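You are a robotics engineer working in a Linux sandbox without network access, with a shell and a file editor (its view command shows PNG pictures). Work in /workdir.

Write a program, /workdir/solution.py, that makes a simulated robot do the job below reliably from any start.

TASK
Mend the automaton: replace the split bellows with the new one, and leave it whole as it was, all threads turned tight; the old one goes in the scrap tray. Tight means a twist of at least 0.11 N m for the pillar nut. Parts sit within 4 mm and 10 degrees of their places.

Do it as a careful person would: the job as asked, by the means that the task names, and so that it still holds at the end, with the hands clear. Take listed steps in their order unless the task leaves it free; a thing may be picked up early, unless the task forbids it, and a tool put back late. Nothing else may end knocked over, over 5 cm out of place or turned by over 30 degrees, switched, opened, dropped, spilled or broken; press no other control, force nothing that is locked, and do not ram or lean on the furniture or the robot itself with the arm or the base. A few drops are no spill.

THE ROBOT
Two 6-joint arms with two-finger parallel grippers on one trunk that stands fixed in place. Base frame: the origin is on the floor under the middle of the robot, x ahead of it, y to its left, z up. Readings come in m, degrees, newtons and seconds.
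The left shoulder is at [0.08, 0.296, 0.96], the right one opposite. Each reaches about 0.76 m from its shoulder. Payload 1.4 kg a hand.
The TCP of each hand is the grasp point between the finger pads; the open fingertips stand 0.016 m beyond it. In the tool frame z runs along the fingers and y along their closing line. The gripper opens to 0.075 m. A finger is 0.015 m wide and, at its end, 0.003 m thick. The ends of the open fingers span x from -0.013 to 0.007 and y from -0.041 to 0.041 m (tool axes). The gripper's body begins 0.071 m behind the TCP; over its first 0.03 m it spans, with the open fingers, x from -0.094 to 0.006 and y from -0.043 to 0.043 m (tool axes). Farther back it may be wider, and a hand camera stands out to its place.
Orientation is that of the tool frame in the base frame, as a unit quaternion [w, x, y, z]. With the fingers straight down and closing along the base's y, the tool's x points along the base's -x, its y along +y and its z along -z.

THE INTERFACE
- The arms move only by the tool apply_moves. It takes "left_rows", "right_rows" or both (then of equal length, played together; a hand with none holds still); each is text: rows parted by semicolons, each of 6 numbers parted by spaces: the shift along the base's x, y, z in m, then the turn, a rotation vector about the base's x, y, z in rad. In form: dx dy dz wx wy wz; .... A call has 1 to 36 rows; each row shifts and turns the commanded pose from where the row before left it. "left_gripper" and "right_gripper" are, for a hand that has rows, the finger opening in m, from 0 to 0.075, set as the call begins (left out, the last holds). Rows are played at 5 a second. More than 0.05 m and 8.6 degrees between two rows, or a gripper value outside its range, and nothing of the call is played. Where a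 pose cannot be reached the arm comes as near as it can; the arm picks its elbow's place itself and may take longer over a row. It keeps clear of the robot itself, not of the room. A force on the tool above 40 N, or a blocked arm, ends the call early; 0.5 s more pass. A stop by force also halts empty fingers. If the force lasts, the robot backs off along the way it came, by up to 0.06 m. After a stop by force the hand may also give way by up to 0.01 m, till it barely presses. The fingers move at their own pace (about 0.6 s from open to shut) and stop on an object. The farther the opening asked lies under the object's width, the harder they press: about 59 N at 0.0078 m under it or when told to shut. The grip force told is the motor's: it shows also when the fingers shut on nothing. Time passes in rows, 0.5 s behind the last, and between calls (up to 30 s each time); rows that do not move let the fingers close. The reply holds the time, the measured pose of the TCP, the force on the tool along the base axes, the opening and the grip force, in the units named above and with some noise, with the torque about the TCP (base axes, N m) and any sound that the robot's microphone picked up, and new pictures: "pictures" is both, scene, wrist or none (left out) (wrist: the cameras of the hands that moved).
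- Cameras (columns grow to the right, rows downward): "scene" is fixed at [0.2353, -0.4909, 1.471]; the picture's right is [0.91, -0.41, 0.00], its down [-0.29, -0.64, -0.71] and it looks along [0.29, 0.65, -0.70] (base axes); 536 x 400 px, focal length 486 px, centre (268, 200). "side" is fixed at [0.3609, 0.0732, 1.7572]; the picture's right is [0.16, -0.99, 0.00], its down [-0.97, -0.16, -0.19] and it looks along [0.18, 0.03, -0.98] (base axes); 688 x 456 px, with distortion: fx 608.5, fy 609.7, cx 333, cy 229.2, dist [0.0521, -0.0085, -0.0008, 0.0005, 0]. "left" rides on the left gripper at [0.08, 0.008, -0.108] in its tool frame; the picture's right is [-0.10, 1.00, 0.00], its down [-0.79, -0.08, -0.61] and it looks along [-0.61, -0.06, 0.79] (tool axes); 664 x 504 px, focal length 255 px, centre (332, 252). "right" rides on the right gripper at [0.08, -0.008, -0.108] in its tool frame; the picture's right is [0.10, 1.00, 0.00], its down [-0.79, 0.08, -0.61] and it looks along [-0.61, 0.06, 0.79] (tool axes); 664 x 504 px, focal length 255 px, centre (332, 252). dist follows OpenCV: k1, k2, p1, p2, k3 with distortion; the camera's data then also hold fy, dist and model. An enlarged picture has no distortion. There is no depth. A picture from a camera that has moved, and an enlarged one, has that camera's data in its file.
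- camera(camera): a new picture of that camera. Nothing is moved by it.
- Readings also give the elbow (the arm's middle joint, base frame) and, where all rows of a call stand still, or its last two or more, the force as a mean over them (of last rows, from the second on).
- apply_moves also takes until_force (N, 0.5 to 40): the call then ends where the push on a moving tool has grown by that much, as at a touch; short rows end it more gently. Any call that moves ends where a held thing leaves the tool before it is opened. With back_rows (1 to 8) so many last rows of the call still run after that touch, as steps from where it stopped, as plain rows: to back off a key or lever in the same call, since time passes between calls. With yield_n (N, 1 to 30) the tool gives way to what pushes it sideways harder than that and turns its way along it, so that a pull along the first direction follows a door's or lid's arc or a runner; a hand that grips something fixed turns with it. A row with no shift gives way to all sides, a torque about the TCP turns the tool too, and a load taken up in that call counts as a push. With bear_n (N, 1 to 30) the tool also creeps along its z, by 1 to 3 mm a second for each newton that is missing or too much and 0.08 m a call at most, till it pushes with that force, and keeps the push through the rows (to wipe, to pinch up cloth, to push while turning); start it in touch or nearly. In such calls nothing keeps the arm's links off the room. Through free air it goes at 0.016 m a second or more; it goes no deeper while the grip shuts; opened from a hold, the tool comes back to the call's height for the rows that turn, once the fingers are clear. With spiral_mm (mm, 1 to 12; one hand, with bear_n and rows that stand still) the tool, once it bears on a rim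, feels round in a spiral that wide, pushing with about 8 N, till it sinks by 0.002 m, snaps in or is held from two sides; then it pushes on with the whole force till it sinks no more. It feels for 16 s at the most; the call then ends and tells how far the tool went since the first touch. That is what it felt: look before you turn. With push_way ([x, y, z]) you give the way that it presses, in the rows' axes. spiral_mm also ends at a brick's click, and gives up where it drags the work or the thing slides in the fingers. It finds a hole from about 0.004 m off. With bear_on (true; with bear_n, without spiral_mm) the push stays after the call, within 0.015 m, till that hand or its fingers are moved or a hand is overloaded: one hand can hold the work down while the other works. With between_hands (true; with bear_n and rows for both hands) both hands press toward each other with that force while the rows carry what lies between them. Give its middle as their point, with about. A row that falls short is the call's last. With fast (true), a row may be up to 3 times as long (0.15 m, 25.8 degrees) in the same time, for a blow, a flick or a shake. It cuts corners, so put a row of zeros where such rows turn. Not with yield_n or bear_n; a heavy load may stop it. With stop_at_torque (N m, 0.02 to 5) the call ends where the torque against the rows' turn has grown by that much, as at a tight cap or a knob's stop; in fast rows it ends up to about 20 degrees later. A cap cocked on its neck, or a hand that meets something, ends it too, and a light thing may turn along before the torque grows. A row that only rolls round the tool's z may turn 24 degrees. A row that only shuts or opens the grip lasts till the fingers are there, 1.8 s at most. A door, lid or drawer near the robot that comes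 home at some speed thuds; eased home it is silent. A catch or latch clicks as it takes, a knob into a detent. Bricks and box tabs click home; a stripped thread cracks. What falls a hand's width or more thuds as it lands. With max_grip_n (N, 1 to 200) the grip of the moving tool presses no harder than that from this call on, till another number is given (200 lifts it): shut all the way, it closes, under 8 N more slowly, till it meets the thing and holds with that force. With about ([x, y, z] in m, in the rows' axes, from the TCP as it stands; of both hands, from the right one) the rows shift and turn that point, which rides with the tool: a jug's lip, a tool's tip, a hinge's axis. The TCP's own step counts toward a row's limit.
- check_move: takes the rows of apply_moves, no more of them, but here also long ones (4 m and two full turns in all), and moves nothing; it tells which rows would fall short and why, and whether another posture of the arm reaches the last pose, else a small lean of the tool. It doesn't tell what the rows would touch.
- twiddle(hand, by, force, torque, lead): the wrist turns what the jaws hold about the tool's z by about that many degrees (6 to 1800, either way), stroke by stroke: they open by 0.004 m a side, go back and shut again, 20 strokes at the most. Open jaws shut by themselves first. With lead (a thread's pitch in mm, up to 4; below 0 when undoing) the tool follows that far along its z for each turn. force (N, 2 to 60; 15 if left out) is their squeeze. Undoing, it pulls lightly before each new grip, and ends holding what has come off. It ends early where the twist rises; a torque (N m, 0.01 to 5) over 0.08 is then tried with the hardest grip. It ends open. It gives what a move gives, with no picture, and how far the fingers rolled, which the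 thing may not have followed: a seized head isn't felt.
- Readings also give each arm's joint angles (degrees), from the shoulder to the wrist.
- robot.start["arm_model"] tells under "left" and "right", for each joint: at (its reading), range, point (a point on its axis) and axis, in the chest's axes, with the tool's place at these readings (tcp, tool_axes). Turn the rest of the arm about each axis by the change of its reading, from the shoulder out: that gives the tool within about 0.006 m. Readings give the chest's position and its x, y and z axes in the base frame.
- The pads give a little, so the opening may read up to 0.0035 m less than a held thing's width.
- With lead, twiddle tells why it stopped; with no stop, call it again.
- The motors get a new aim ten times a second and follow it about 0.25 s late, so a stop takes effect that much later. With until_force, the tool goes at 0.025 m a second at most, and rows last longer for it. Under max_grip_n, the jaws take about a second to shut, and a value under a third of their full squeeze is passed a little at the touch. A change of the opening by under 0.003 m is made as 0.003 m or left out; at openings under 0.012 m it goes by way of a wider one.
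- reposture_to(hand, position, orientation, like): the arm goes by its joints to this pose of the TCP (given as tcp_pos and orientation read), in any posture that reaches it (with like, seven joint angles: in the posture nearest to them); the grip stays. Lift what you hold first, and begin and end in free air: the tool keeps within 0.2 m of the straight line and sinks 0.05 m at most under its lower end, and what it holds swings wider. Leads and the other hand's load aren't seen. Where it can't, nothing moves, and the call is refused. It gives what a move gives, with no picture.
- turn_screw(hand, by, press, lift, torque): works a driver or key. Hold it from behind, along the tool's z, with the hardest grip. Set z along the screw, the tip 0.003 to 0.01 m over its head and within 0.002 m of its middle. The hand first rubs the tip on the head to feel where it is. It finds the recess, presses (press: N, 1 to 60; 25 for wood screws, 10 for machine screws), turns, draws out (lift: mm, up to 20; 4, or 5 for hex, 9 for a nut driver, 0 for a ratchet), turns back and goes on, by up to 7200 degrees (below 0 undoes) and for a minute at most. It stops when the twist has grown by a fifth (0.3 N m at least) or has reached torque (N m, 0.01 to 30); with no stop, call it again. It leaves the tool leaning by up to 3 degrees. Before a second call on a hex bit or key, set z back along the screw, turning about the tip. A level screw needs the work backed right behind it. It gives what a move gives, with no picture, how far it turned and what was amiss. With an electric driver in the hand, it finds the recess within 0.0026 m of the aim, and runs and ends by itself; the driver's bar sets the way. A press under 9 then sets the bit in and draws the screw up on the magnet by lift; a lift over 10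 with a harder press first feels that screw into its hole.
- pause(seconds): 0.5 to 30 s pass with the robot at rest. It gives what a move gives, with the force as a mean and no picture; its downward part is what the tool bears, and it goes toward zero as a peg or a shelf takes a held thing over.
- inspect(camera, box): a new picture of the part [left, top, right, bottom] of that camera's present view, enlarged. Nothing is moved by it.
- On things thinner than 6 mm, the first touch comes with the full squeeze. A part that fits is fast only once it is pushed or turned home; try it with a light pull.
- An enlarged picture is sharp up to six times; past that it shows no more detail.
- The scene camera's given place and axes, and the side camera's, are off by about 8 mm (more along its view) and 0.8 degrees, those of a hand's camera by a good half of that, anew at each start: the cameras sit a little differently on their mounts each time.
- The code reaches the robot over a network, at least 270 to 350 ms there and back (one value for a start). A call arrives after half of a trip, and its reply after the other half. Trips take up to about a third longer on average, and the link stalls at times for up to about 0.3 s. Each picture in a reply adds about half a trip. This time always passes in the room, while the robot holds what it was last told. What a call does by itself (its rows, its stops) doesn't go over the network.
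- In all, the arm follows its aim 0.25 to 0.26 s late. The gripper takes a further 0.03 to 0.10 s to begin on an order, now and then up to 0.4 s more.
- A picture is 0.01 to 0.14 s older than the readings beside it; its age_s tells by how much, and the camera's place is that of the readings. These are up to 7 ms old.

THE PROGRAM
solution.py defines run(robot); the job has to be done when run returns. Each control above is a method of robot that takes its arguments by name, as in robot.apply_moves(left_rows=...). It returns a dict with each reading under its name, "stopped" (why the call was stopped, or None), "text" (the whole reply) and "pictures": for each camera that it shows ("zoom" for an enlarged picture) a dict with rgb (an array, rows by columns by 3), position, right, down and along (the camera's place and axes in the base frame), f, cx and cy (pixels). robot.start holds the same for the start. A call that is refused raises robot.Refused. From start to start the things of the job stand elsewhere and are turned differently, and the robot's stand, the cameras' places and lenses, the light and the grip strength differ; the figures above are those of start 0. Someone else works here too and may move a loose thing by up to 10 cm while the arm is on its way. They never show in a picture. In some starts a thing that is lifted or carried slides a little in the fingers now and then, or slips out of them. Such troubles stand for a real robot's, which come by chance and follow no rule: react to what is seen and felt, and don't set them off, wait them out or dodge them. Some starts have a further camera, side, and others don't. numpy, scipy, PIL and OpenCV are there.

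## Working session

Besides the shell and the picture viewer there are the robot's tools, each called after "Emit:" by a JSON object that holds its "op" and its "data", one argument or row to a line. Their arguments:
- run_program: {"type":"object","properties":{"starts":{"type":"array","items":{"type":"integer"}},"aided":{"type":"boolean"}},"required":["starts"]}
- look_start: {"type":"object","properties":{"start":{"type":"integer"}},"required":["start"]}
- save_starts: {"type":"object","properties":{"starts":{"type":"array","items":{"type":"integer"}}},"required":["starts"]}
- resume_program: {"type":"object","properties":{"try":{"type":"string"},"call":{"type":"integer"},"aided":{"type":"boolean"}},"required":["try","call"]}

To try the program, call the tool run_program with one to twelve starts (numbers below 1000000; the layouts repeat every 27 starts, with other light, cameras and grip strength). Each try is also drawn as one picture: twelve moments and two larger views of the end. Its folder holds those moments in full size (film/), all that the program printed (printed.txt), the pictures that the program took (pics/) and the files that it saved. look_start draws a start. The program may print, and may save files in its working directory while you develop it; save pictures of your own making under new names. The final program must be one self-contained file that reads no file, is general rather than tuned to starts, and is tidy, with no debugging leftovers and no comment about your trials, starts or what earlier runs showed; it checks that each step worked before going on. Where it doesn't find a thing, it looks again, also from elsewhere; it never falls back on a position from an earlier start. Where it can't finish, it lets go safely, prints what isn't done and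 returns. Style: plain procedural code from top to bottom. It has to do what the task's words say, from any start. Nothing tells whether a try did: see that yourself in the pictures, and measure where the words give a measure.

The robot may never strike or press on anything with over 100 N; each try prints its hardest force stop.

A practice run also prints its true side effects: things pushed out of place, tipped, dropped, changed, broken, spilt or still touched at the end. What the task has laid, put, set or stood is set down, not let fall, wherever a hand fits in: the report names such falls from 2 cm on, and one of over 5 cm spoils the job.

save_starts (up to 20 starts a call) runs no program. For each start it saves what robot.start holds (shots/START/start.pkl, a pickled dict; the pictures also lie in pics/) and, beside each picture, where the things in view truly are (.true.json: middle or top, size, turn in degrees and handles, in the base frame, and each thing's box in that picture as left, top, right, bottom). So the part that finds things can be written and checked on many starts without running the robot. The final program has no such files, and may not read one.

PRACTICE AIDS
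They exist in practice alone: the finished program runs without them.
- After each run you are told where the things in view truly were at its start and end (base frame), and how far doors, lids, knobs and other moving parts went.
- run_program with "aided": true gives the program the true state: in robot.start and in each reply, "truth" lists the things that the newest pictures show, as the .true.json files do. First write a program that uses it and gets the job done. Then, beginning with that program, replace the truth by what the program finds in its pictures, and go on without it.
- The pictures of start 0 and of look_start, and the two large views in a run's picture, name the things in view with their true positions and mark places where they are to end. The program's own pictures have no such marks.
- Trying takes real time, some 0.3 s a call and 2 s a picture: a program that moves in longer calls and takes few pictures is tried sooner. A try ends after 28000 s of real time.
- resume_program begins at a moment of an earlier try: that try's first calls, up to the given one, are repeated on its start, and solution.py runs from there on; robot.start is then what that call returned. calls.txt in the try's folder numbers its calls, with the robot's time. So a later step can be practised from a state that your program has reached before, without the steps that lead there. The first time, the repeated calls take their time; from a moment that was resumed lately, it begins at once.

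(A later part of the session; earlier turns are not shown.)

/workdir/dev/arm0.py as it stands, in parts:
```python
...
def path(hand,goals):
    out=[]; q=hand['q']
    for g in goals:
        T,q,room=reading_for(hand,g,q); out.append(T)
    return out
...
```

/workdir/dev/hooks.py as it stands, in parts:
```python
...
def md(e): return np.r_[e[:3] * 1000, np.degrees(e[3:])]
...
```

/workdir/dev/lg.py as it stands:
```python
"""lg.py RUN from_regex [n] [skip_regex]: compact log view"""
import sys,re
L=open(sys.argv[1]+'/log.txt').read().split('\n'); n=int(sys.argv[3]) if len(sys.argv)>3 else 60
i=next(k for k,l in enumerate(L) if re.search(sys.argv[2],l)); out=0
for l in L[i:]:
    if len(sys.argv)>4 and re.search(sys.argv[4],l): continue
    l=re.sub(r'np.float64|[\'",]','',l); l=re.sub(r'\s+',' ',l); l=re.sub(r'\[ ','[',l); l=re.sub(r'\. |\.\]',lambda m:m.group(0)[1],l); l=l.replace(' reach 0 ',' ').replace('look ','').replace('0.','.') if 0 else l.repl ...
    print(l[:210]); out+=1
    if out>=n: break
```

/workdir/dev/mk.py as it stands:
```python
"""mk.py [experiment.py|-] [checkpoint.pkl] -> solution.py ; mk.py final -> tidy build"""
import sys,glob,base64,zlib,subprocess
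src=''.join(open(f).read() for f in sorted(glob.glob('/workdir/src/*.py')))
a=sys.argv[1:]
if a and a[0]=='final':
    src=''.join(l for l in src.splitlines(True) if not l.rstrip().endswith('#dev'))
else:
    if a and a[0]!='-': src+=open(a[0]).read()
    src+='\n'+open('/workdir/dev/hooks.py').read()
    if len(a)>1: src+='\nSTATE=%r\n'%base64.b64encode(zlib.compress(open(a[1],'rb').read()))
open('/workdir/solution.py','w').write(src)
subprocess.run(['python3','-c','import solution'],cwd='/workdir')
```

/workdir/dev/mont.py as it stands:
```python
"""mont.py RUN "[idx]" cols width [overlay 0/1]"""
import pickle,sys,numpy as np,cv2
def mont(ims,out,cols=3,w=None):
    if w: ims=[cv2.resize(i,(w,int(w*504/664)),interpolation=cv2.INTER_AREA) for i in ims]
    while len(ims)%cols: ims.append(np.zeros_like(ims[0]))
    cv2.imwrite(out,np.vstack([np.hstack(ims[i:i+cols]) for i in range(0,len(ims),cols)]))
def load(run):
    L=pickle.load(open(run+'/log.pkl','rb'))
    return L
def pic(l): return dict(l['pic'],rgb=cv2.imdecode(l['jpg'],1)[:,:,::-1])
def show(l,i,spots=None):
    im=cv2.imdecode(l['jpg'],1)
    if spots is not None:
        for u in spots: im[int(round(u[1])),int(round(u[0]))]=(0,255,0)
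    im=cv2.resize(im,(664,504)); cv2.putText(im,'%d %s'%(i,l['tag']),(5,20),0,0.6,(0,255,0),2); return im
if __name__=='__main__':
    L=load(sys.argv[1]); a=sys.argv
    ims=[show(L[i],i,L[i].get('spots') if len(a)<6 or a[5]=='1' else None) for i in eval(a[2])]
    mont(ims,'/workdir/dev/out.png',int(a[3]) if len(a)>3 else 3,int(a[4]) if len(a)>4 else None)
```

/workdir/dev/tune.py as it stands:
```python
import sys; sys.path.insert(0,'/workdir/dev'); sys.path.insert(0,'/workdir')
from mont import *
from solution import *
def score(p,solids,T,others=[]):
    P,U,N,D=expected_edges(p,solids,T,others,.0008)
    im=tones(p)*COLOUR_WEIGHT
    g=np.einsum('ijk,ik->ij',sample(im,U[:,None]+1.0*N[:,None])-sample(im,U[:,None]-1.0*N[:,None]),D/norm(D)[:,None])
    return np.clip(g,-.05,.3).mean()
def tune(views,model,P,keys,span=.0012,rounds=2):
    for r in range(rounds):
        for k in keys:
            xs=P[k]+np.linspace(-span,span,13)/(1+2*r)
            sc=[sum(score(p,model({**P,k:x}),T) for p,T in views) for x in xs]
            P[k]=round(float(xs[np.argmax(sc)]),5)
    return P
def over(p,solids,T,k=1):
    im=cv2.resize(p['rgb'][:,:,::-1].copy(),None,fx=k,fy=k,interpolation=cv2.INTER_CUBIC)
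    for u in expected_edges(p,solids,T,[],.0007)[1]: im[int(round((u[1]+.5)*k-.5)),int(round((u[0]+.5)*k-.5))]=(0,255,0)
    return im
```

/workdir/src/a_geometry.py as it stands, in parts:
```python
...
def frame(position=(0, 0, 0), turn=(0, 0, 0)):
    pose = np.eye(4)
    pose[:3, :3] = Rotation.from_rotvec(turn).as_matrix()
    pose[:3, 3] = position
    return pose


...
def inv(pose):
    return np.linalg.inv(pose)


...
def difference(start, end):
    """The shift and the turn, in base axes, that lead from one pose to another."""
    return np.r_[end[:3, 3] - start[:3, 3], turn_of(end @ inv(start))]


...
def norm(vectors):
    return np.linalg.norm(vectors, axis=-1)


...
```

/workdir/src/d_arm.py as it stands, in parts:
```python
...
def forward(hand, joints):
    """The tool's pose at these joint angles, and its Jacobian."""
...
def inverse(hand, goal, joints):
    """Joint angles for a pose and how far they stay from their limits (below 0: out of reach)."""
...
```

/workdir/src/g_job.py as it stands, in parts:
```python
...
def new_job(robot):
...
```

```bash
cd /workdir && python3 dev/lg.py runs/015_start9 "lay_aside right nut" 75 "TR|look" | cut -c1-230
```

```text
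===== lay_aside right nut 287.1
PLAN ((-40.0) 25 (-66.89505845808016) (-6.8950584580801575))
 go height 0.155
 go height 0.110
 round t 322.7 pinch [-0.1 -60.9 74.3] yaw -67 lag [0.2 0.9 -0.3] F [12.8 -7.7 1.5] Tz 0.02 gap 0.0319 thing [0 -62 64.3 -0 0 -0 ] 
 rise 0.15 (thought 0.00)
 rise 2.86 (thought 2.69)
 rise 5.26 (thought 5.00)
STOP stopped in row 7 (left hand): the held thing left the tool; the commanded pose is now the measured one []
MISHAP the right nut cant be turned
===== lay_aside right nut 541.0
PLAN ((-40.0) 35 (-86.89505102501062) (13.10494897498939))
 go height 0.035
 go height 0.110
 round t 577.2 pinch [-0 -62.4 82.2] yaw -87 lag [4.8 0.9 -1.7] F [10.6 -4.4 -0.5] Tz 0.01 gap 0.0319 thing [-0 -62 69.3 -0 0 -0 ] 
 rise 5.00 (thought 5.00)
 lift t 615.2 pinch [-3.3 -62.8 86.7] yaw 12 lag [3.3 0.8 2.6] F [-2.3 1.6 -0.6] Tz -0.02 gap 0.0224 thing [-0.5 -62.2 74.9 0.1 0.4 0 ] 
 lift t 617.0 pinch [-5.4 -61.7 93.6] yaw 12 lag [5.7 -0.2 6.2] F [-0.7 1.7 -1.2] Tz -0.04 gap 0.0224 thing [-2.7 -61 81.8 0.4 0.9 0.3] 
 lift t 618.9 pinch [-3 -62.6 103.9] yaw 13 lag [6 -0.4 7.4] F [0.6 -0.4 -1.1] Tz 0.03 gap 0.0224 thing [-0.2 -62 92.2 0 -0.1 0.5] 
 lift t 620.8 pinch [-3.2 -62.5 112.7] yaw 12 lag [6.5 -0.8 7.8] F [2.9 -2.8 -1.3] Tz -0.01 gap 0.0224 thing [-0.3 -61.9 101 -0.2 -0.4 0.1] 
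SPOT [-120.99 -64.73 0 0 0 0.05]
 go height 0.065
 sink t 632.0 pinch [-122 -64.8 22.6] yaw 13 lag [6.2 0.7 2 ] F [-2.3 2.5 0.0] Tz -0.01 gap 0.0224 thing [-124.9 -65.1 14 -0 0.7 -0.3] 
 sink t 633.1 pinch [-120.2 -64.8 20.6] yaw 13 lag [5.8 0.8 1.9] F [-0.8 0.1 0.2] Tz -0.05 gap 0.0224 thing [-123.1 -65.1 12 -0.2 0.6 -0 ] 
 sink t 634.2 pinch [-120.4 -64.6 19.9] yaw 13 lag [6.8 0.9 0.6] F [-1.2 0.1 1.5] Tz -0.01 gap 0.0224 thing [-123.3 -65 11.4 -0.1 0.6 0 ] 
 sink t 635.3 pinch [-118.8 -64.8 16.4] yaw 13 lag [6.1 1.2 2 ] F [-2.6 4.2 0.8] Tz -0.02 gap 0.0224 thing [-121.6 -65.2 7.9 -0.1 0.1 -0 ] 
 sink t 636.4 pinch [-117.8 -65.5 16.2] yaw 14 lag [5.4 2 0.1] F [0.3 0.6 1.0] Tz -0.01 gap 0.0224 thing [-120.6 -65.8 7.6 -0.2 0 0.1] 
 sink t 637.5 pinch [-118.2 -64.5 14.5] yaw 14 lag [5.6 1.4 -0.2] F [0.5 -0.4 -0.3] Tz -0.04 gap 0.0224 thing [-121 -64.8 5.9 -0.2 0 0.1] 
 sink t 638.5 pinch [-118.2 -64.6 13.1] yaw 13 lag [5.7 1.5 -0.8] F [0.0 -1.3 1.2] Tz 0.0 gap 0.0224 thing [-121 -65 4.5 -0.3 -0.1 0 ] 
 sink t 639.6 pinch [-118.3 -64.7 10.3] yaw 14 lag [5.8 1.6 -0.1] F [0.1 -1.0 0.0] Tz -0.05 gap 0.0224 thing [-121.2 -65 1.7 -0.2 0 0.1] 
 sink t 640.6 pinch [-117.9 -65 8.7] yaw 14 lag [5.5 2 -0.5] F [0.6 0.8 0.5] Tz 0.01 gap 0.0224 thing [-120.7 -65.3 0.1 -0.3 -0.2 0.1] 
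 sink t 641.7 pinch [-117.8 -64.6 8.4] yaw 14 lag [5.2 1.9 -2.2] F [-0.8 1.0 3.7] Tz 0.03 gap 0.0224 thing [-120.6 -65 -0.2 -0.2 0 0.2] 
 sink t 642.7 pinch [-117.7 -64.7 8.3] yaw 14 lag [5 2.1 -4.1] F [-2.2 1.2 2.4] Tz 0.03 gap 0.0224 thing [-120.5 -65.1 -0.3 -0.2 -0.1 0.1] 
 open t 645.3 pinch [-120.2 -66.3 8.1] yaw 13 lag [2.4 1.5 -0.9] F [3.1 -4.0 -1.5] Tz -0.01 gap 0.0325 thing [-121.8 -66.9 0.5 -0.3 -0.1 0 ] 
CHECKPOINT 2 call 307 wall 1037
===== lay_aside plate 647.2
HOLD plate yaw 93 tilt 20
 go height 0.155
 round t 671.8 pinch [0.2 30.3 67.4] yaw 90 lag [5.6 -0.9 3.7] F [8.5 -1.9 -2.2] Tz -0.04 gap 0.0616 thing [-0 0 60.6 -0 0 -0 ] 
 closed t 673.5 pinch [0.5 30.7 66.9] yaw 90 lag [5.3 -1.3 4.2] F [-2.5 0.4 -0.6] Tz 0.0 gap 0.0454 thing [-0 0 60.6 -0 0 -0 ] 
 lift t 675.2 pinch [0.8 31.2 68.3] yaw 90 lag [5.1 -1.6 10.9] F [-1.9 -0.9 -1.3] Tz -0.01 gap 0.0454 thing [0.8 0.5 61.7 0.3 0 0.1] 
 lift t 677.3 pinch [0.4 31.7 77 ] yaw 90 lag [5.2 -2.4 16.8] F [0.6 -1.5 -5.2] Tz 0.02 gap 0.0454 thing [0.5 1 70.4 0.4 0.1 0.2] 
 lift t 679.4 pinch [-6.2 34.7 88.3] yaw 90 lag [11.6 -6.2 19.9] F [-0.1 -0.8 -4.4] Tz -0.02 gap 0.0454 thing [-6.4 4 81.5 0.9 1.8 0 ] 
 lift t 681.5 pinch [2.7 31.3 101.2] yaw 90 lag [9.4 -6.8 17.5] F [0.4 0.1 -2.3] Tz -0.02 gap 0.0454 thing [2.8 0.5 94.8 0.2 -0.6 0.1] 
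SPOT [-86.92 254.07 0.01 0 0 -59.92]
 go height 0.095
STOP None [left hand out of reach approached as far as the arm can: row 17 (row 17: joint 4 at its end (1 is at the shoulder); short by 0.012 m and 3.0 degrees)]
MISHAP the left arm was stopped on its way
===== lay_aside plate 686.6
STOP None [left hand out of reach approached as far as the arm can: row 4 (row 4: joint 4 at its end (1 is at the shoulder); short by 0.009 m and 0.0 degrees)]
MISHAP the left arm was stopped on its way
===== lay_aside plate 688.3
SPOT [-106.9 254.96 0.01 0 0 -46.97]
 go height 0.035
 sink t 700.5 pinch [-87 274.8 23 ] yaw 43 lag [6.4 0.3 -5.9] F [0.4 0.8 -1.3] Tz 0.04 gap 0.0454 thing [-107.9 255.6 16.6 -0.1 0.2 -46.9] 
 sink t 701.6 pinch [-86.6 275.5 21.8] yaw 43 lag [6.4 -0.7 -6.7] F [0.3 -0.1 -1.7] Tz 0.04 gap 0.0454 thing [-107.5 256.3 15.3 -0.1 0 -46.9] 
 sink t 702.6 pinch [-87.2 275.1 19.8] yaw 43 lag [7.3 -0.7 -6.7] F [-4.1 -1.1 -0.3] Tz -0.02 gap 0.0454 thing [-108.1 255.9 13.4 -0.1 0.2 -47 ] 
 sink t 703.7 pinch [-87.4 274.8 16.7] yaw 43 lag [8 -0.7 -5.6] F [-2.1 -0.6 -1.8] Tz 0.0 gap 0.0454 thing [-108.4 255.6 10.3 -0.1 0.2 -47 ] 
 sink t 704.8 pinch [-86.9 275 14.9] yaw 43 lag [8 -1.2 -5.9] F [-2.5 -0.3 -2.3] Tz 0.02 gap 0.0454 thing [-107.8 255.8 8.5 -0.1 0 -47 ] 
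 sink t 705.9 pinch [-85.9 274.4 12.8] yaw 43 lag [7.3 -0.8 -5.8] F [8.2 2.2 -5.0] Tz -0.06 gap 0.0454 thing [-106.8 255.3 6.2 0.2 -0 -47.3] 
 sink t 707.0 pinch [-85.5 274.9 10.7] yaw 43 lag [6.8 -1.4 -5.7] F [-4.6 -1.7 -0.1] Tz 0.0 gap 0.0454 thing [-106.5 255.8 4.2 0 0 -47.3] 
 sink t 708.1 pinch [-84.7 274.4 10.1] yaw 43 lag [5.8 -1.2 -7.2] F [0.1 0.2 -1.7] Tz -0.01 gap 0.0454 thing [-105.5 255.2 3.5 0.2 -0.3 -47 ] 
 sink t 709.2 pinch [-84.6 274.6 10 ] yaw 43 lag [5.2 -1.5 -9.1] F [4.2 0.9 -0.3] Tz -0.01 gap 0.0454 thing [-105.4 255.4 3.4 0.2 -0.4 -47 ] 
 sink t 710.3 pinch [-85.1 274.3 9.8] yaw 43 lag [5.3 -1.5 -10.8] F [-1.3 -0.3 -0.5] Tz -0.03 gap 0.0454 thing [-105.9 255.1 3.3 -0.1 -0.3 -46.8] 
 sink t 711.5 pinch [-85 274.5 9.6] yaw 43 lag [4.8 -1.8 -12.7] F [2.2 1.0 1.5] Tz 0.02 gap 0.0454 thing [-105.8 255.3 3.2 -0.1 -0.3 -46.8] 
 open t 714.5 pinch [-97 273.2 13.9] yaw 43 lag [12 1.3 -4.7] F [2.2 0.1 -1.8] Tz -0.03 gap 0.0624 thing [-112.8 254.7 5.2 -1 0.6 -46.7] 
CHECKPOINT 3 call 351 wall 1129
 go height 0.080
===== scrap old bellows 6.2
 go height 0.035
 go height 0.035
 comb 0.41 [438.02 -144.04 100 ]
 comb 0.38 [342.02 -172.04 120 ]
 comb 0.26 [750.02 -160.04 110 ]
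 go height 0.035
```

```bash
cd /workdir && python3 dev/lg.py runs/015_start3 "lay_aside left nut" 60 "^ *#.*bed" | cut -c1-230
```

```text
===== lay_aside left nut 54.8
PLAN ((47.0) 15 (-52.39842756133453) (57.60157243866547))
 go height 0.035
 go height 0.035
 round t 96.1 pinch [-0.3 61.8 75.6] yaw -52 lag [1.5 -1.2 2.4] F [1.0 0.0 -0.5] Tz -0.02 gap 0.0316 thing [0 62 64.3 0 0 -0 ] 
 #31 l left nut q 0.85 reach 0.003 [0.3 0.4 0.7 -0.2 0 0 ]
 rise 0.67 (thought 0.00)
 TR [(pillar nu [0.43 0.202 0.811] -90.0 0) (pillar nu [0.43 0.078 0.811] -90.0 0) (movement [0.43 0.14 0.779] -90.0 0)]
 #33 l left nut q 0.82 reach 0.003 [0.4 0.4 1 -0.2 0.2 0 ]
 rise 4.08 (thought 3.11)
 TR [(pillar nu [0.429 0.202 0.814] -56.0 0) (pillar nu [0.43 0.078 0.811] -90.0 0) (movement [0.429 0.14 0.779] -90.0 0)]
 lift t 213.4 pinch [-1.8 60.8 84.2] yaw 58 lag [1.8 1.3 5 ] F [-4.0 0.0 -4.5] Tz -0.04 gap 0.0239 thing [-1 62.1 69.5 0.1 0.2 0.1] 
 lift t 215.4 pinch [-6.5 60.1 88.7] yaw 58 lag [6.9 2.3 16.1] F [-2.9 0.3 -8.5] Tz -0.01 gap 0.0239 thing [-6.1 61.4 74 0.1 1.7 0.2] 
MISHAP the left nut is stuck
 TR [(pillar nu [0.429 0.202 0.814] -56.0 0) (pillar nu [0.43 0.078 0.811] -90.0 0) (movement [0.429 0.14 0.779] -90.0 0)]
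===== lay_aside left nut 219.0
PLAN ((49.0) 15 (-62.50708271895289) (47.49291728104711))
 go height 0.035
 go height 0.035
 round t 250.3 pinch [-5.5 63.3 81 ] yaw -62 lag [1.3 -1.3 -1.1] F [-2.2 0.1 0.1] Tz -0.04 gap 0.0321 thing [-5.4 63 69.5 0.3 1.3 0.1] 
 #45 l left nut q 0.64 reach 0.003 [-0 -0 -0 0 0 0]
 rise 5.18 (thought 5.18)
 TR [(pillar nu [0.424 0.203 0.816] 99.0 0) (pillar nu [0.429 0.079 0.811] -88.0 0) (movement [0.427 0.141 0.779] -88.0 0)]
 lift t 281.8 pinch [-1.5 62.1 85.8] yaw 48 lag [1.5 -0.1 3.4] F [0.8 0.5 -2.4] Tz -0.02 gap 0.0239 thing [-1.2 62.5 73.1 -0 0.4 0.1] 
 lift t 283.8 pinch [-2.7 62.3 100.5] yaw 48 lag [3.4 -0.4 0.9] F [-0.1 0.5 -0.5] Tz -0.01 gap 0.0239 thing [-2.3 62.8 87.8 -0 0.1 -0 ] 
 lift t 285.4 pinch [-0.6 61.8 105.7] yaw 48 lag [3.1 -0.2 1.2] F [-0.2 0.8 -1.0] Tz -0.01 gap 0.0239 thing [-0.2 62.2 93 -0.1 0.1 -0 ] 
 lift t 287.2 pinch [0.2 63.1 113.7] yaw 48 lag [1.9 -1.2 1.6] F [-0.7 0.6 -0.7] Tz -0.01 gap 0.0239 thing [0.7 63.7 101 0.5 -0.2 -0 ] 
SPOT [-9.81 149.74 0 0 -0 -0.01]
 go height 0.080
 #48 l left nut q 0.99 reach 0.002 [-0.4 -0.4 -0.2 0.7 -1.3 0.1]
 TR [(pillar nu [0.417 0.292 0.79] -175.0 0) (pillar nu [0.429 0.079 0.811] -88.0 0) (movement [0.426 0.141 0.779] -88.0 0)]
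 sink t 295.6 pinch [-8.9 150.8 31.5] yaw 48 lag [-0.9 -1.5 -2.5] F [0.5 0.3 0.6] Tz -0.01 gap 0.0239 thing [-9.1 150.7 18.6 0.1 -0.1 0.1] 
 sink t 296.6 pinch [-11.8 150.6 29 ] yaw 48 lag [1.8 -1.6 -2 ] F [0.4 -1.2 0.0] Tz -0.01 gap 0.0239 thing [-12 150.5 16 0.1 -0 0.1] 
 sink t 297.6 pinch [-12.2 150.6 26.7] yaw 48 lag [3.1 -1.9 -1.7] F [-1.7 0.3 0.4] Tz -0.01 gap 0.0239 thing [-12.6 150.5 13.7 0.1 0.3 0.1] 
 sink t 298.6 pinch [-11.6 150.6 24.4] yaw 48 lag [3.5 -2.3 -1.4] F [-1.1 0.1 -0.5] Tz 0.0 gap 0.0239 thing [-11.9 150.5 11.4 0.1 0.3 0.1] 
 sink t 299.6 pinch [-9.9 150.3 22.5] yaw 48 lag [2.4 -2.3 -1.6] F [-1.5 -0.1 0.1] Tz 0.0 gap 0.0239 thing [-10.2 150.2 9.6 0.1 0.3 0.1] 
 sink t 300.6 pinch [-7.4 150.1 21.4] yaw 48 lag [0 -2.4 -2.4] F [0.4 -0.5 0.7] Tz 0.0 gap 0.0239 thing [-7.6 150 8.4 0.1 -0.3 0.1] 
 sink t 301.6 pinch [-7.9 150 19.2] yaw 48 lag [-0.3 -2.3 -2.2] F [3.2 0.3 -0.5] Tz -0.04 gap 0.0239 thing [-8.1 149.9 6.2 0.1 -0.4 0.1] 
 sink t 302.6 pinch [-9.2 149.3 17.1] yaw 48 lag [0.3 -1.7 -2.2] F [1.3 -0.7 0.0] Tz -0.03 gap 0.0239 thing [-9.4 149.2 4.1 -0.2 0 0 ] 
 sink t 303.6 pinch [-8.7 148.9 15.4] yaw 48 lag [-0.4 -1.1 -2.5] F [0.7 -0.3 -0.1] Tz -0.05 gap 0.0239 thing [-9 148.7 2.4 -0.2 0 -0.1] 
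 sink t 304.6 pinch [-9 149.5 14 ] yaw 48 lag [-0.4 -1.3 -3.1] F [-1.3 -1.1 2.3] Tz 0.02 gap 0.0239 thing [-9.2 149.3 1 -0.2 -0.1 0 ] 
 sink t 305.6 pinch [-9 149.6 14 ] yaw 48 lag [-0.6 -1.3 -5.1] F [0.0 0.6 2.9] Tz 0.02 gap 0.0239 thing [-9.2 149.4 1 -0.2 -0.1 0 ] 
 sink t 306.6 pinch [-9 149 13.9] yaw 47 lag [-0.9 -0.5 -7 ] F [-3.0 0.6 4.4] Tz 0.05 gap 0.0239 thing [-9.2 148.8 0.9 -0.1 -0 -0.2] 
 sink t 307.6 pinch [-9 149.7 13.8] yaw 47 lag [-1.1 -1 -8.9] F [-1.5 0.1 5.3] Tz 0.0 gap 0.0239 thing [-9.3 149.6 0.8 -0.1 -0 -0.3] 
 open t 310.2 pinch [-8.6 150.8 14 ] yaw 48 lag [-0.3 -1 -1.2] F [1.5 -0.4 -0.3] Tz 0.03 gap 0.0321 thing [-8.9 150.1 1 -0.2 -0.2 -0.2] 
 #49 l left nut q 0.98 reach 0.005 [-0 -0.3 1 0.8 -0.9 2.8]
CHECKPOINT 1 call 160 wall 488
===== lay_aside right nut 312.0
PLAN ((49.0) 15 (-78.64433343137418) (31.355666568625814))
 go height 0.155
 go height 0.110
 round t 346.2 pinch [0.1 -61.3 77.4] yaw -78 lag [1.3 -1.9 -0.4] F [1.5 -0.9 1.5] Tz 0.04 gap 0.0321 thing [0 -62 64.3 0 0 -0 ] 
 #59 l right nut q 1.00 reach 0.003 [-0.1 0.2 0.8 -0.5 -0.1 0.1]
 rise 0.79 (thought 0.00)
 TR [(pillar nu [0.413 0.292 0.747] -176.0 0) (pillar nu [0.429 0.079 0.811] -88.0 0) (movement [0.426 0.141 0.779] -88.0 0)]
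 #61 l right nut q 0.99 reach 0.003 [-0.3 -0 0.1 -0.5 0 0 ]
 rise 3.30 (thought 3.24)
 TR [(pillar nu [0.413 0.292 0.747] -176.0 0) (pillar nu [0.428 0.079 0.814] -60.0 0) (movement [0.426 0.141 0.779] -88.0 0)]
 #63 l right nut q 0.98 reach 0.003 [-0.1 -0.1 0.4 -0.3 0 0 ]
 rise 5.36 (thought 5.00)
```

```bash
cd /workdir && grep -n "left the tool" runs/015_start*/calls.txt | cut -c1-400; for s in 5 16; do n=$(grep -n "left the tool" runs/015_start$s/log.txt | head -1 | cut -d: -f1); sed -n "$((n-9)),$((n+2))p" runs/015_start$s/log.txt | sed 's/  */ /g' | cut -c1-200; echo; done; grep -n "short by" runs/015_start9/calls.txt | cut -c1-300 | head -3; sed -n 320,322p runs/015_start9/calls.txt | cut -c1-300
```

```text
 #143 look l plate q 0.99 reach 0.005 [ 0.4 -0.8 0.2 0.1 -0.8 0.1]
 round t 956.9 pinch [-129.1 -60.2 8.8] yaw -90 lag [-1.6 -1.2 -0.4] F [0.8, 0.2, 0.2] Tz 0.0 gap 0.0624 thing [-129.6 -51.4 -0.7 0. 0. -0.2] 
 sink t 958.0 pinch [-128.8 -59.2 7. ] yaw -90 lag [-2.2 -2.4 -0.6] F [-2.8, 2.3, 1.3] Tz 0.02 gap 0.0624 
 sink t 959.0 pinch [-129.3 -60.7 5.2] yaw -90 lag [-1.9 -1.3 -0.8] F [-1.9, 2.3, 2.1] Tz -0.02 gap 0.0624 
 sink t 960.1 pinch [-129.1 -60.7 5.2] yaw -90 lag [-2.2 -1.2 -2.8] F [0.5, -1.1, 2.9] Tz -0.07 gap 0.0622 
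 sink t 961.1 pinch [-128. -60. 5.8] yaw -90 lag [-3.5 -1.8 -5.3] F [-1.4, 1.9, 0.5] Tz 0.08 gap 0.0624 
 sink t 962.2 pinch [-129.1 -61.4 5.1] yaw -90 lag [-3. -0.5 -6.7] F [-1.2, 1.1, 3.6] Tz -0.02 gap 0.0622 
 closed t 964.0 pinch [-126.8 -61.6 4.8] yaw -90 lag [-5.3 -0.4 -6.4] F [-0.4, 0.6, 3.7] Tz 0.0 gap 0.0454 thing [-129.6 -51.4 -0.7 0. 0. -0.2] 
 lift t 965.8 pinch [-126.8 -61.2 5.3] yaw -90 lag [-5.2 -0.8 1.1] F [1.6, -1.0, 0.4] Tz 0.03 gap 0.0454 thing [-126.7 -51. -0.2 0.1 -0.1 -0.2] 
STOP stopped in row 6 (left hand): the held thing left the tool; the commanded pose is now the measured one []
 lift t 968.1 pinch [-132. -60.4 16.9] yaw -90 lag [0. 0. 0.] F [0.8, 1.2, 2.2] Tz -0.02 gap 0.0 thing [-132. -50.2 11.4 0.1 0.9 -0.3] 
MISHAP the plate has slipped out of the fingers

 sink t 981.8 pinch [-130.1 -11. 7.1] yaw -90 lag [-1. 2.9 -9.5] F [-1.6, 1.9, 4.0] Tz -0.05 gap 0.0624 
 closed t 983.6 pinch [-128.8 -11.9 7.4] yaw -90 lag [-2.4 3.7 -9.7] F [-1.6, 0.8, 3.9] Tz -0.01 gap 0.0456 thing [-131.2 10.3 0.2 -0. -0. -0.2] 
 lift t 985.5 pinch [-128.7 -11.8 7.8] yaw -90 lag [-2.4 3.6 -2. ] F [-0.1, 0.5, 1.3] Tz -0.01 gap 0.0456 thing [-128.6 10.4 0.7 0.1 -0.1 -0.2] 
 lift t 987.6 pinch [-135.1 -5.2 12.7] yaw -90 lag [ 3.8 -2.7 8.8] F [0.1, 0.7, -3.5] Tz 0.02 gap 0.0456 thing [-135.2 17.1 6.1 1.4 1.5 -0.1] 
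 lift t 990.1 pinch [-130.1 -12. 30.5] yaw -90 lag [ 5.1 -2.6 9.7] F [-0.1, 0.1, -3.4] Tz 0.0 gap 0.0456 thing [-130.1 10.2 23.3 -0. 0.3 -0. ] 
 lift t 992.1 pinch [-128.6 -12.5 38.9] yaw -90 lag [ 4.9 -2. 10.1] F [-0.7, -0.7, -3.2] Tz 0.01 gap 0.0456 thing [-128.6 9.7 31.7 -0.2 0.2 -0.2] 
 #134 look l plate q 0.99 reach 0.002 [-0.2 -0.1 -0.9 -2. -0.1 0.3]
 TR [('top plate', [0.351, 0.048, 0.779], -89.0, 2), ('movement ', [0.48, 0.04, 0.779], -90.0, 0)]
 go height 0.065
STOP stopped in row 6 (left hand): the held thing left the tool; the commanded pose is now the measured one []
MISHAP the plate has slipped out of the fingers
 TR [('top plate', [0.351, 0.048, 0.779], -89.0, 2), ('movement ', [0.48, 0.04, 0.779], -90.0, 0)]

320 669.5 s apply_moves
321 670.6 s apply_moves
322 671.8 s apply_moves
```

```bash
cd /workdir && python3 - <<'E'
import pickle,sys,glob
sys.path.insert(0,'dev')
from tune import *
for s in (0,2,3,5,7,9,12,16):
    L=pickle.load(open(f'runs/015_start{s}/log.pkl','rb'))
    out=[]
    for i,l in enumerate(L):
        n=l.get('thing')
        if n and l['things'][n][1] in ('left','right') and l['quality']>.7 and n!='plate':
            d=md(difference(inv(l['mount'])@l['prior'],inv(l['mount'])@l['pose']))
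            out.append('%s%s:%.1f/%.0f'%(n[0],n[-1],norm(d[:3]),norm(d[3:])))
    print(s,' '.join(out))
E
python3 -c "
import json
for t in json.load(open('shots/0/pics/000_scene.true.json'))['things']: print({k:v for k,v in t.items() if k!='box'})"
```

```text
0 lt:0.3/2 rt:0.4/1 os:1.0/1 ns:1.3/1 ns:0.8/1 ns:0.4/1 lt:0.3/0 lt:0.2/0 lt:0.2/0 rt:0.6/1 rt:0.6/1 rt:0.0/0 rt:0.6/1 rt:0.6/0 rt:0.1/0 rt:1.4/1 rt:0.4/0 rt:0.1/0 rt:0.8/1 rt:0.6/0 rt:0.3/1 rt:1.0/1 rt:0.9/1 rt:0.1/0
2 lt:1.5/2 rt:0.9/1 os:0.5/1 ns:1.4/2 ns:0.7/1 ns:0.1/0
3 lt:0.6/1 rt:0.3/1 os:0.8/0 ns:1.2/1 ns:0.8/1 ns:0.0/0 lt:1.2/1 lt:1.0/1 lt:0.0/0 lt:0.4/0 lt:0.0/0 lt:0.2/0 rt:2.0/1 rt:0.9/1 rt:0.3/0
5 lt:0.9/1 rt:0.7/1 os:1.4/1 ns:0.7/1 ns:1.0/1 ns:0.3/0
7 lt:1.1/1 rt:1.6/2 os:1.2/1 ns:0.8/1 ns:0.7/1 ns:0.1/0 lt:0.8/1 lt:0.5/0 lt:0.1/0 rt:0.6/1 rt:1.0/1 rt:0.8/1 rt:0.5/1 rt:0.8/1
9 lt:1.7/4 rt:6.1/3 os:0.6/1 ns:1.4/1 ns:1.1/1 ns:0.7/1 ns:0.7/1 ns:1.2/2 ns:0.1/0 ns:1.1/1 ns:0.9/1 ns:0.1/0 lt:0.5/1 lt:0.4/1 lt:0.2/0 rt:0.7/1 rt:0.8/1 rt:1.5/1 rt:1.1/1 rt:1.0/1
12 lt:0.3/1
16 lt:1.7/5 rt:1.3/1 os:0.6/1 ns:2.0/2 ns:0.6/1 ns:0.1/0
{'name': 'great wheel', 'centre': [0.538, 0.17, 0.772], 'size': [0.048, 0.048, 0.016], 'yaw': -90.0, 'tilt': 0, 'foot_top_z': [0.764, 0.78]}
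{'name': 'song pinion', 'centre': [0.519, 0.138, 0.774], 'size': [0.023, 0.023, 0.02], 'yaw': -90.0, 'tilt': 0, 'foot_top_z': [0.764, 0.784]}
{'name': 'new bellows', 'centre': [0.635, 0.173, 0.765], 'size': [0.034, 0.044, 0.051], 'yaw': 129.0, 'tilt': 0, 'foot_top_z': [0.74, 0.791]}
{'name': 'top plate', 'centre': [0.53, 0.14, 0.809], 'size': [0.145, 0.046, 0.018], 'yaw': -90.0, 'tilt': 0, 'foot_top_z': [0.8, 0.818]}
{'name': 'pillar nut', 'centre': [0.53, 0.202, 0.811], 'size': [0.025, 0.025, 0.015], 'yaw': -90.0, 'tilt': 0, 'foot_top_z': [0.804, 0.819]}
{'name': 'pillar nut', 'centre': [0.53, 0.078, 0.811], 'size': [0.025, 0.025, 0.015], 'yaw': -90.0, 'tilt': 0, 'foot_top_z': [0.804, 0.819]}
{'name': 'clockwork finch', 'centre': [0.531, 0.152, 0.837], 'size': [0.022, 0.054, 0.061], 'yaw': -90.0, 'tilt': 0, 'foot_top_z': [0.806, 0.867]}
{'name': 'split bellows', 'centre': [0.53, 0.104, 0.789], 'size': [0.034, 0.044, 0.051], 'yaw': -90.0, 'tilt': 0, 'foot_top_z': [0.764, 0.815]}
{'name': 'scrap', 'top': [0.476, -0.131, 0.744], 'size': [0.124, 0.094], 'yaw': -54.0}
{'name': 'scrap tray', 'centre': [0.476, -0.131, 0.751], 'size': [0.13, 0.1, 0.022], 'yaw': -54.0, 'tilt': 0, 'foot_top_z': [0.74, 0.762]}
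{'name': 'movement bed', 'centre': [0.53, 0.14, 0.779], 'size': [0.17, 0.11, 0.078], 'yaw': -90.0, 'tilt': 0, 'foot_top_z': [0.74, 0.818]}
{'name': 'finch rest', 'centre': [0.554, 0.423, 0.749], 'size': [0.09, 0.06, 0.018], 'yaw': -87.0, 'tilt': 0, 'foot_top_z': [0.74, 0.758]}
```

```bash
cd /workdir && awk '/lay_aside right nut/{c++} c==1' runs/015_start9/log.txt | tail -8 | sed 's/  */ /g' | cut -c1-200; awk '/lay_aside right nut/{c++} c==2' runs/015_start9/log.txt | grep -E "look|TR" | head -22 | sed 's/  */ /g' | cut -c1-200
```

```text
 TR [('pillar nu', [0.535, 0.189, 0.747], 98.0, 0), ('pillar nu', [0.529, -0.023, 0.814], -62.0, 0), ('movement ', [0.529, 0.039, 0.779], -89.0, 0)]
 #50 look l bed q 0.85 reach 0.005 [ 0.2 1.5 4.1 -0.8 -0.6 0.1]
 #51 look l right nut q 0.99 reach 0.003 [-0.4 0.6 0.3 -0.7 -0. -0. ]
 rise 5.26 (thought 5.00)
 TR [('pillar nu', [0.535, 0.189, 0.747], 98.0, 0), ('pillar nu', [0.529, -0.023, 0.816], -57.0, 0), ('movement ', [0.529, 0.039, 0.779], -89.0, 0)]
STOP stopped in row 7 (left hand): the held thing left the tool; the commanded pose is now the measured one []
MISHAP the right nut can't be turned
 TR [('pillar nu', [0.535, 0.189, 0.747], 98.0, 0), ('pillar nu', [0.529, -0.023, 0.816], -57.0, 0), ('movement ', [0.529, 0.039, 0.779], -89.0, 0)]
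 #52 look l bed q 0.76 reach 0.012 [-3.3 -1.4 -1.4 -0.2 0.5 -0.5]
 #53 look l bed q 0.75 reach 0.012 [ 2.5 0.9 -0.7 0.1 0. 0.1]
 #54 look l bed q 0.76 reach 0.005 [-2. -2.1 -0.1 -0.1 -0. -0.1]
 #55 look l bed q 0.74 reach 0.005 [-0.8 -0.8 -0.1 0.1 -0.2 -0. ]
 #56 look l bed q 0.85 reach 0.012 [-3.9 -2.2 -0.1 -0. -0.2 -0.5]
 #57 look l bed q 0.89 reach 0.005 [ 2.2 0.7 -0.2 0.1 -0.2 0.1]
 #58 look l bed q 0.86 reach 0.005 [-1.1 -0.3 -0.1 0.5 -0.2 -0.4]
 #59 look l bed q 0.74 reach 0.005 [ 0.8 0.9 0.5 -0.3 0. -0. ]
 #60 look l bed q 0.86 reach 0.005 [ 0. -1. 0.9 0.1 -0.2 -0.3]
 #61 look l bed q 0.84 reach 0.005 [ 0.1 0. 0.1 0.1 -0.1 -0.1]
 #62 look l right nut q 0.00 reach 0.003 [0. 0. 0. 0. 0. 0.]
 TR [('pillar nu', [0.535, 0.189, 0.747], 98.0, 0), ('pillar nu', [0.529, -0.023, 0.816], 123.0, 0), ('movement ', [0.529, 0.039, 0.779], -89.0, 0)]
 #63 look l bed q 0.70 reach 0.012 [5.7 2.9 1.8 0.2 0.2 1.3]
 #65 look l right nut q 0.68 reach 0.002 [-0.4 -0.1 0.3 0.1 -0.4 -0.1]
 #66 look l right nut q 0.70 reach 0.008 [-5.1 -1. 3.2 0.6 -3. -1.3]
 TR [('pillar nu', [0.535, 0.189, 0.747], 98.0, 0), ('pillar nu', [0.407, -0.023, 0.791], 125.0, 1), ('movement ', [0.528, 0.039, 0.779], -90.0, 0)]
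 #67 look l right nut q 0.98 reach 0.005 [ 2.6 1.2 -0.5 0.3 -1.3 3.1]
 #68 look l bed q 0.92 reach 0.012 [ 2.7 3.1 -0.9 -0.2 -0.1 0.3]
 #69 look l bed q 0.95 reach 0.005 [ 0.4 1.6 0.5 0.2 -0. 0.4]
 #70 look l bed q 0.94 reach 0.005 [ 0.3 -0.1 -0.3 0. 0.2 0.1]
 TR [('top plate', [0.528, 0.039, 0.809], -90.0, 0), ('movement ', [0.528, 0.039, 0.779], -90.0, 0)]
 TR [('top plate', [0.528, 0.039, 0.809], -90.0, 0), ('movement ', [0.528, 0.039, 0.779], -90.0, 0)]
```

```bash
cd /workdir && python3 dev/mont.py runs/015_start9 "[50,51,53,60,62,66]" 3 500 1
```

```text
(no output)
```

View /workdir/dev/out.png

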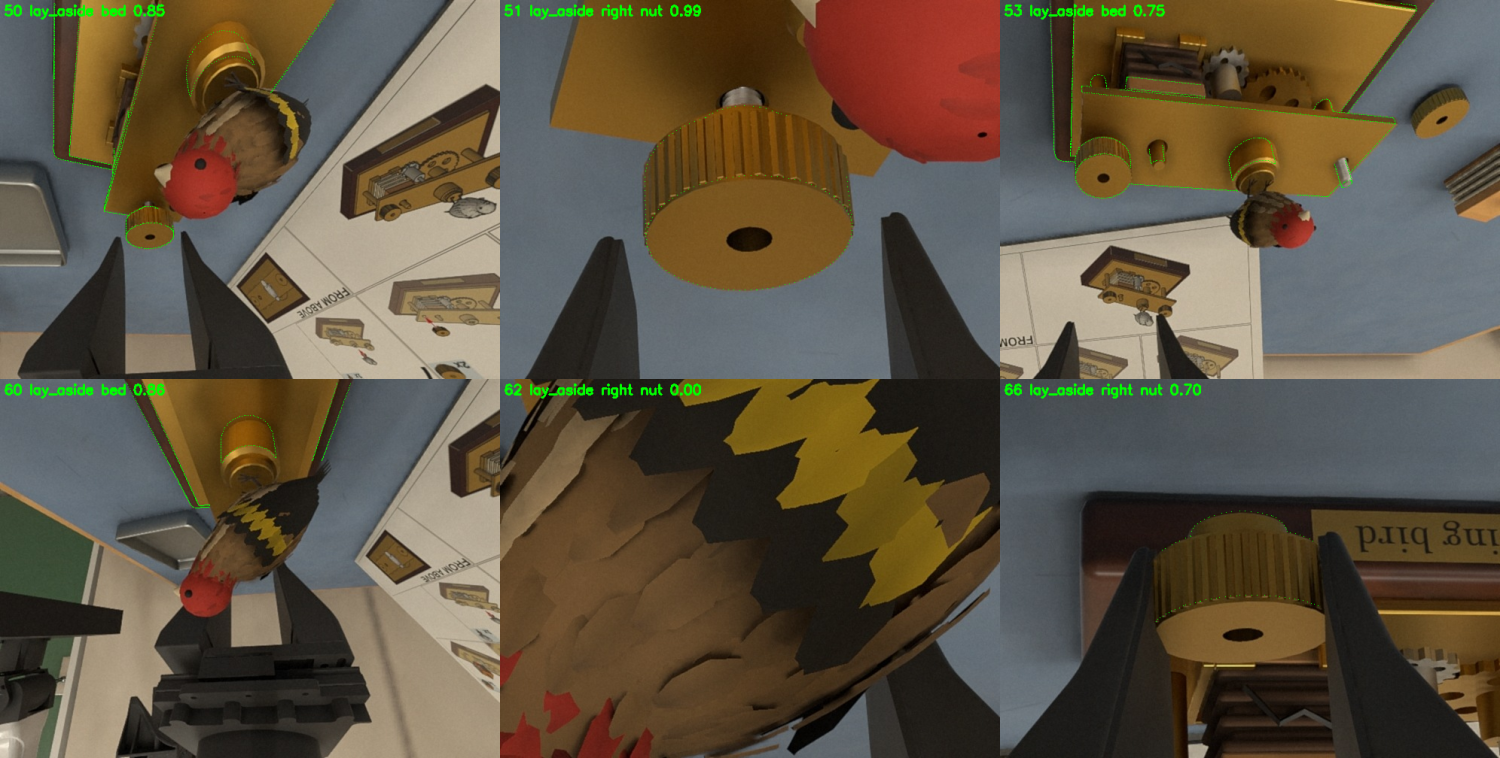

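```bash
cd /workdir && python3 - <<'E'
import pickle,sys,glob,json
import numpy as np
for s in (0,2,3,5,7,9,12,16):
    L=pickle.load(open(f'runs/015_start{s}/log.pkl','rb'))
    T0=sum([json.load(open(f))['things'] for f in glob.glob(f'shots/{s}/pics/*.true.json')],[])
    last={t['name']:np.array(t['centre']) for t in T0 if 'centre' in t and t['name'] in('new bellows','scrap tray','finch rest','movement bed')}
    out=[]
    for i,l in enumerate(L):
        for t in l['truth'] or []:
            if t['name'] in last and 'centre' in t:
                d=np.linalg.norm(np.array(t['centre'])-last[t['name']])
                if d>.008 and not (t['name']=='new bellows' and l['things'].get('new bellows',(0,None))[1]): out.append('#%d %s %.3f'%(i,t['name'],d))
                last[t['name']]=np.array(t['centre'])
    print(s,len(L),out)
E
cat dev/t_gate.py dev/tune.py
```

```text
0 303 []
2 155 []
3 196 []
5 169 []
7 237 []
9 246 ['#105 new bellows 0.051', '#119 new bellows 0.041', '#129 new bellows 0.037']
12 121 []
16 156 ['#150 movement bed 0.071']
import sys; sys.path.insert(0,'dev')
from refit import *
import glob,random
random.seed(1); rng=np.random.default_rng(1); R=[]
def quals(p,S,O,pose,sp):
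    P,U,N,D=expected_edges(p,S,pose,O,sp)
    if len(P)<40: return None
    scale=p['f']/np.median(apply(pose,P)[:,2]); off,w=seek_edges(p,U,N,D,int(max(3,.4*max(sp,.001)*scale))); W=np.minimum(norm(D),.8)**2
    return [np.average((w>0)&(abs(off)<max(a,b*scale)),weights=W) for a,b in ((1.05,.0005),(1.5,.0006),(2,.0008))]
for r in sorted(glob.glob('runs/015_*'))[int(sys.argv[1])::2]:
    L=[l for l in load(r) if l.get('quality',0)>.62]
    for l in random.sample(L,45):
        p=pic(l); S,O,sp=scene(l); q=quals(p,S,O,l['pose'],sp)
        if q is None: continue
        R.append((l['thing'],0,*q))
        for k in range(3):
            d=rng.normal(size=3); d*=rng.uniform(.003,.012)/norm(d); pr=l['pose']@frame(d,rng.normal(size=3)*.02)
            pose,_=fit(p,S,O,pr,np.repeat((.02,.1),3),pr,np.array([2.2,1.4,.7,.4])*max(sp,.001),sp)
            pts=points_of(S); e=np.abs(pixels(p,apply(pose,pts))-pixels(p,apply(l['pose'],pts))); vis=in_picture(p,pixels(p,apply(l['pose'],pts)))
            err=np.mean(norm(e[vis]))*np.median(apply(pose,pts)[:,2])/p['f']; q=quals(p,S,O,pose,sp)
            if q is not None and err>.001: R.append((l['thing'],err,*q))
pickle.dump(R,open('/tmp/gate%s.pkl'%sys.argv[1],'wb'))
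import sys; sys.path.insert(0,'/workdir/dev'); sys.path.insert(0,'/workdir')
from mont import *
from solution import *
def score(p,solids,T,others=[]):
    P,U,N,D=expected_edges(p,solids,T,others,.0008)
    im=tones(p)*COLOUR_WEIGHT
    g=np.einsum('ijk,ik->ij',sample(im,U[:,None]+1.0*N[:,None])-sample(im,U[:,None]-1.0*N[:,None]),D/norm(D)[:,None])
    return np.clip(g,-.05,.3).mean()
def tune(views,model,P,keys,span=.0012,rounds=2):
    for r in range(rounds):
        for k in keys:
            xs=P[k]+np.linspace(-span,span,13)/(1+2*r)
            sc=[sum(score(p,model({**P,k:x}),T) for p,T in views) for x in xs]
            P[k]=round(float(xs[np.argmax(sc)]),5)
    return P
def over(p,solids,T,k=1):
    im=cv2.resize(p['rgb'][:,:,::-1].copy(),None,fx=k,fy=k,interpolation=cv2.INTER_CUBIC)
    for u in expected_edges(p,solids,T,[],.0007)[1]: im[int(round((u[1]+.5)*k-.5)),int(round((u[0]+.5)*k-.5))]=(0,255,0)
    return im
```

```bash
cd /workdir && cp -r src dev/src_015 && cat > solution.py <<'E'
def run(robot):
    def m(rows):
        r=robot.apply_moves(left_rows=rows)
        print(r['left_tcp_pos'], r['left_orientation'], r['stopped'], [l for l in r['text'].split('\n') if 'reach' in l or 'command' in l])
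    m('0 0 0 0 0 0;0 0 0 0 0 0')
    m(';'.join(['0.04 0 0 0 0 0']*10))
    m('0 0 0 0 0 0;0 0 0 0 0 0')
    m(';'.join(['-0.04 0 0 0 0 0']*5+['0 0 0 0 0 0']))
    m(';'.join(['-0.04 0 0 0 0 0']*2+['0 0 0 0 0 0']))
    m(';'.join(['0.04 0 0 0 0 0']*10+['-0.04 0 0 0 0 0']*10+['0 0 0 0 0 0']))
E
```

```text
(no output)
```

Emit:
{"op": "run_program", "data": {
  "starts": [0],
  "aided": true
}}

```text
start 0: the program ran to its end; ended at 10 s after 6 calls; force stops 0; side effects: none; picture: runs/016_start0/film.png
truly, at the start (base frame, m): great wheel middle [0.538, 0.17, 0.772], turned -90.0 degrees; song pinion middle [0.519, 0.138, 0.774], turned -90.0 degrees; new bellows middle [0.635, 0.173, 0.765], turned 129.0 degrees; top plate middle [0.53, 0.14, 0.809], turned -90.0 degrees; pillar nut middle [0.53, 0.202, 0.811], turned -90.0 degrees; pillar nut middle [0.53, 0.078, 0.811], turned -90.0 degrees; clockwork finch middle [0.531, 0.152, 0.837], turned -90.0 degrees; split bellows middle [0.53, 0.104, 0.789], turned -90.0 degrees; scrap top [0.476, -0.131, 0.744], turned -54.0 degrees; scrap tray middle [0.476, -0.131, 0.751], turned -54.0 degrees; movement bed middle [0.53, 0.14, 0.779], turned -90.0 degrees; finch rest middle [0.554, 0.423, 0.749], turned -87.0 degrees
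truly, at the end (base frame, m): great wheel middle [0.538, 0.17, 0.772], turned -90.0 degrees; song pinion middle [0.519, 0.138, 0.774], turned -90.0 degrees; new bellows middle [0.635, 0.173, 0.765], turned 129.0 degrees; top plate middle [0.53, 0.14, 0.809], turned -90.0 degrees; pillar nut middle [0.53, 0.202, 0.811], turned -90.0 degrees; pillar nut middle [0.53, 0.078, 0.811], turned -90.0 degrees; clockwork finch middle [0.531, 0.152, 0.837], turned -90.0 degrees; split bellows middle [0.53, 0.104, 0.789], turned -90.0 degrees; scrap top [0.476, -0.131, 0.744], turned -54.0 degrees; movement bed middle [0.53, 0.14, 0.779], turned -90.0 degrees; finch rest middle [0.554, 0.423, 0.749], turned -87.0 degrees; scrap tray middle [0.476, -0.131, 0.751], turned -54.0 degrees; automaton leaflet middle [0.828, 0.275, 0.873], turned -76.0 degrees
[0.3158, 0.2327, 0.9804] [-0.008, 0.0, 1.0, -0.002] None []
[0.4342, 0.2305, 0.9802] [-0.003, 0.0, 1.0, -0.004] None ['left hand out of reach, approached as far as the arm can: row 4 (row 4: joint 4 at its end (1 is at the shoulder); short by 0.042 m and 0.0 degrees)']
[0.4342, 0.2305, 0.9802] [-0.003, 0.0, 1.0, -0.004] None []
[0.2347, 0.2322, 0.9795] [-0.003, 0.0, 1.0, -0.004] None []
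[0.1547, 0.2322, 0.9766] [-0.002, 0.001, 1.0, -0.005] None []
[0.4386, 0.2317, 0.9787] [-0.003, 0.001, 1.0, -0.004] None ['left hand out of reach, approached as far as the arm can: row 8 (row 8: joint 4 at its end (1 is at the shoulder); short by 0.036 m and 0.0 degrees)']
```

```bash
cd /workdir && python3 dev/mk.py - && python3 - <<'E'
import sys; sys.path.insert(0,'dev')
from tune import *
d=pickle.load(open('shots/0/start.pkl','rb'))
job=new_job(type('r',(),dict(start=d))); L,R=job['hands']
print(L['arm']['range'])
for x in (.42,.425,.43,.434,.438,.44):
    T=frame((x,.2305,.9802),(0,np.pi,0)); print(x,inverse(L,T,L['joints']))
e=[]
for s in (0,3,9):
    for l in load(f'runs/015_start{s}'):
        h=L if l['side']=='left' else R
        if s==0: e.append(md(difference(forward(h,l['q'])[0],l['read'])))
    print(s,'min elbow',sorted(round(l['q'][2]) for l in load(f'runs/015_start{s}'))[:30])
print(np.abs(e).max(0))
E
```

```text
[[-148.0, 173.0], [-88.0, 118.0], [0.0, 0.0], [2.0, 175.0], [-88.0, 88.0], [2.0, 178.0], [-118.0, 118.0]]
0.42 (array([ 9.73, 32.09, 63.23, 84.68, 90.  ,  9.74]), np.float64(3.322213484483399))
0.425 (array([ 9.61, 33.5 , 61.02, 85.48, 90.  ,  9.62]), np.float64(2.5166870864734676))
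0.43 (array([ 9.5 , 34.95, 58.7 , 86.35, 90.  ,  9.51]), np.float64(1.6530739522485334))
0.434 (array([ 9.41, 36.15, 56.77, 87.08, 90.  ,  9.42]), np.float64(0.9164010136847622))
0.438 (array([ 9.32, 37.39, 54.75, 87.86, 90.  ,  9.33]), np.float64(0.1352831072726417))
0.44 (array([ 9.28, 38.1 , 53.55, 88.  , 90.  ,  9.29]), -1)
0 min elbow [17, 17, 23, 23, 27, 27, 27, 27, 27, 27, 28, 29, 29, 29, 31, 32, 32, 32, 32, 32, 32, 32, 32, 33, 34, 34, 34, 35, 35, 36]
3 min elbow [29, 39, 42, 46, 63, 64, 64, 66, 67, 67, 68, 68, 68, 68, 68, 74, 74, 74, 74, 75, 75, 76, 77, 80, 80, 80, 80, 80, 80, 81]
9 min elbow [18, 18, 18, 23, 27, 29, 33, 34, 34, 35, 36, 38, 38, 38, 39, 39, 40, 40, 40, 41, 43, 44, 44, 44, 44, 45, 45, 46, 46, 46]
[0.85 0.86 0.86 0.15 0.17 0.2 ]
```

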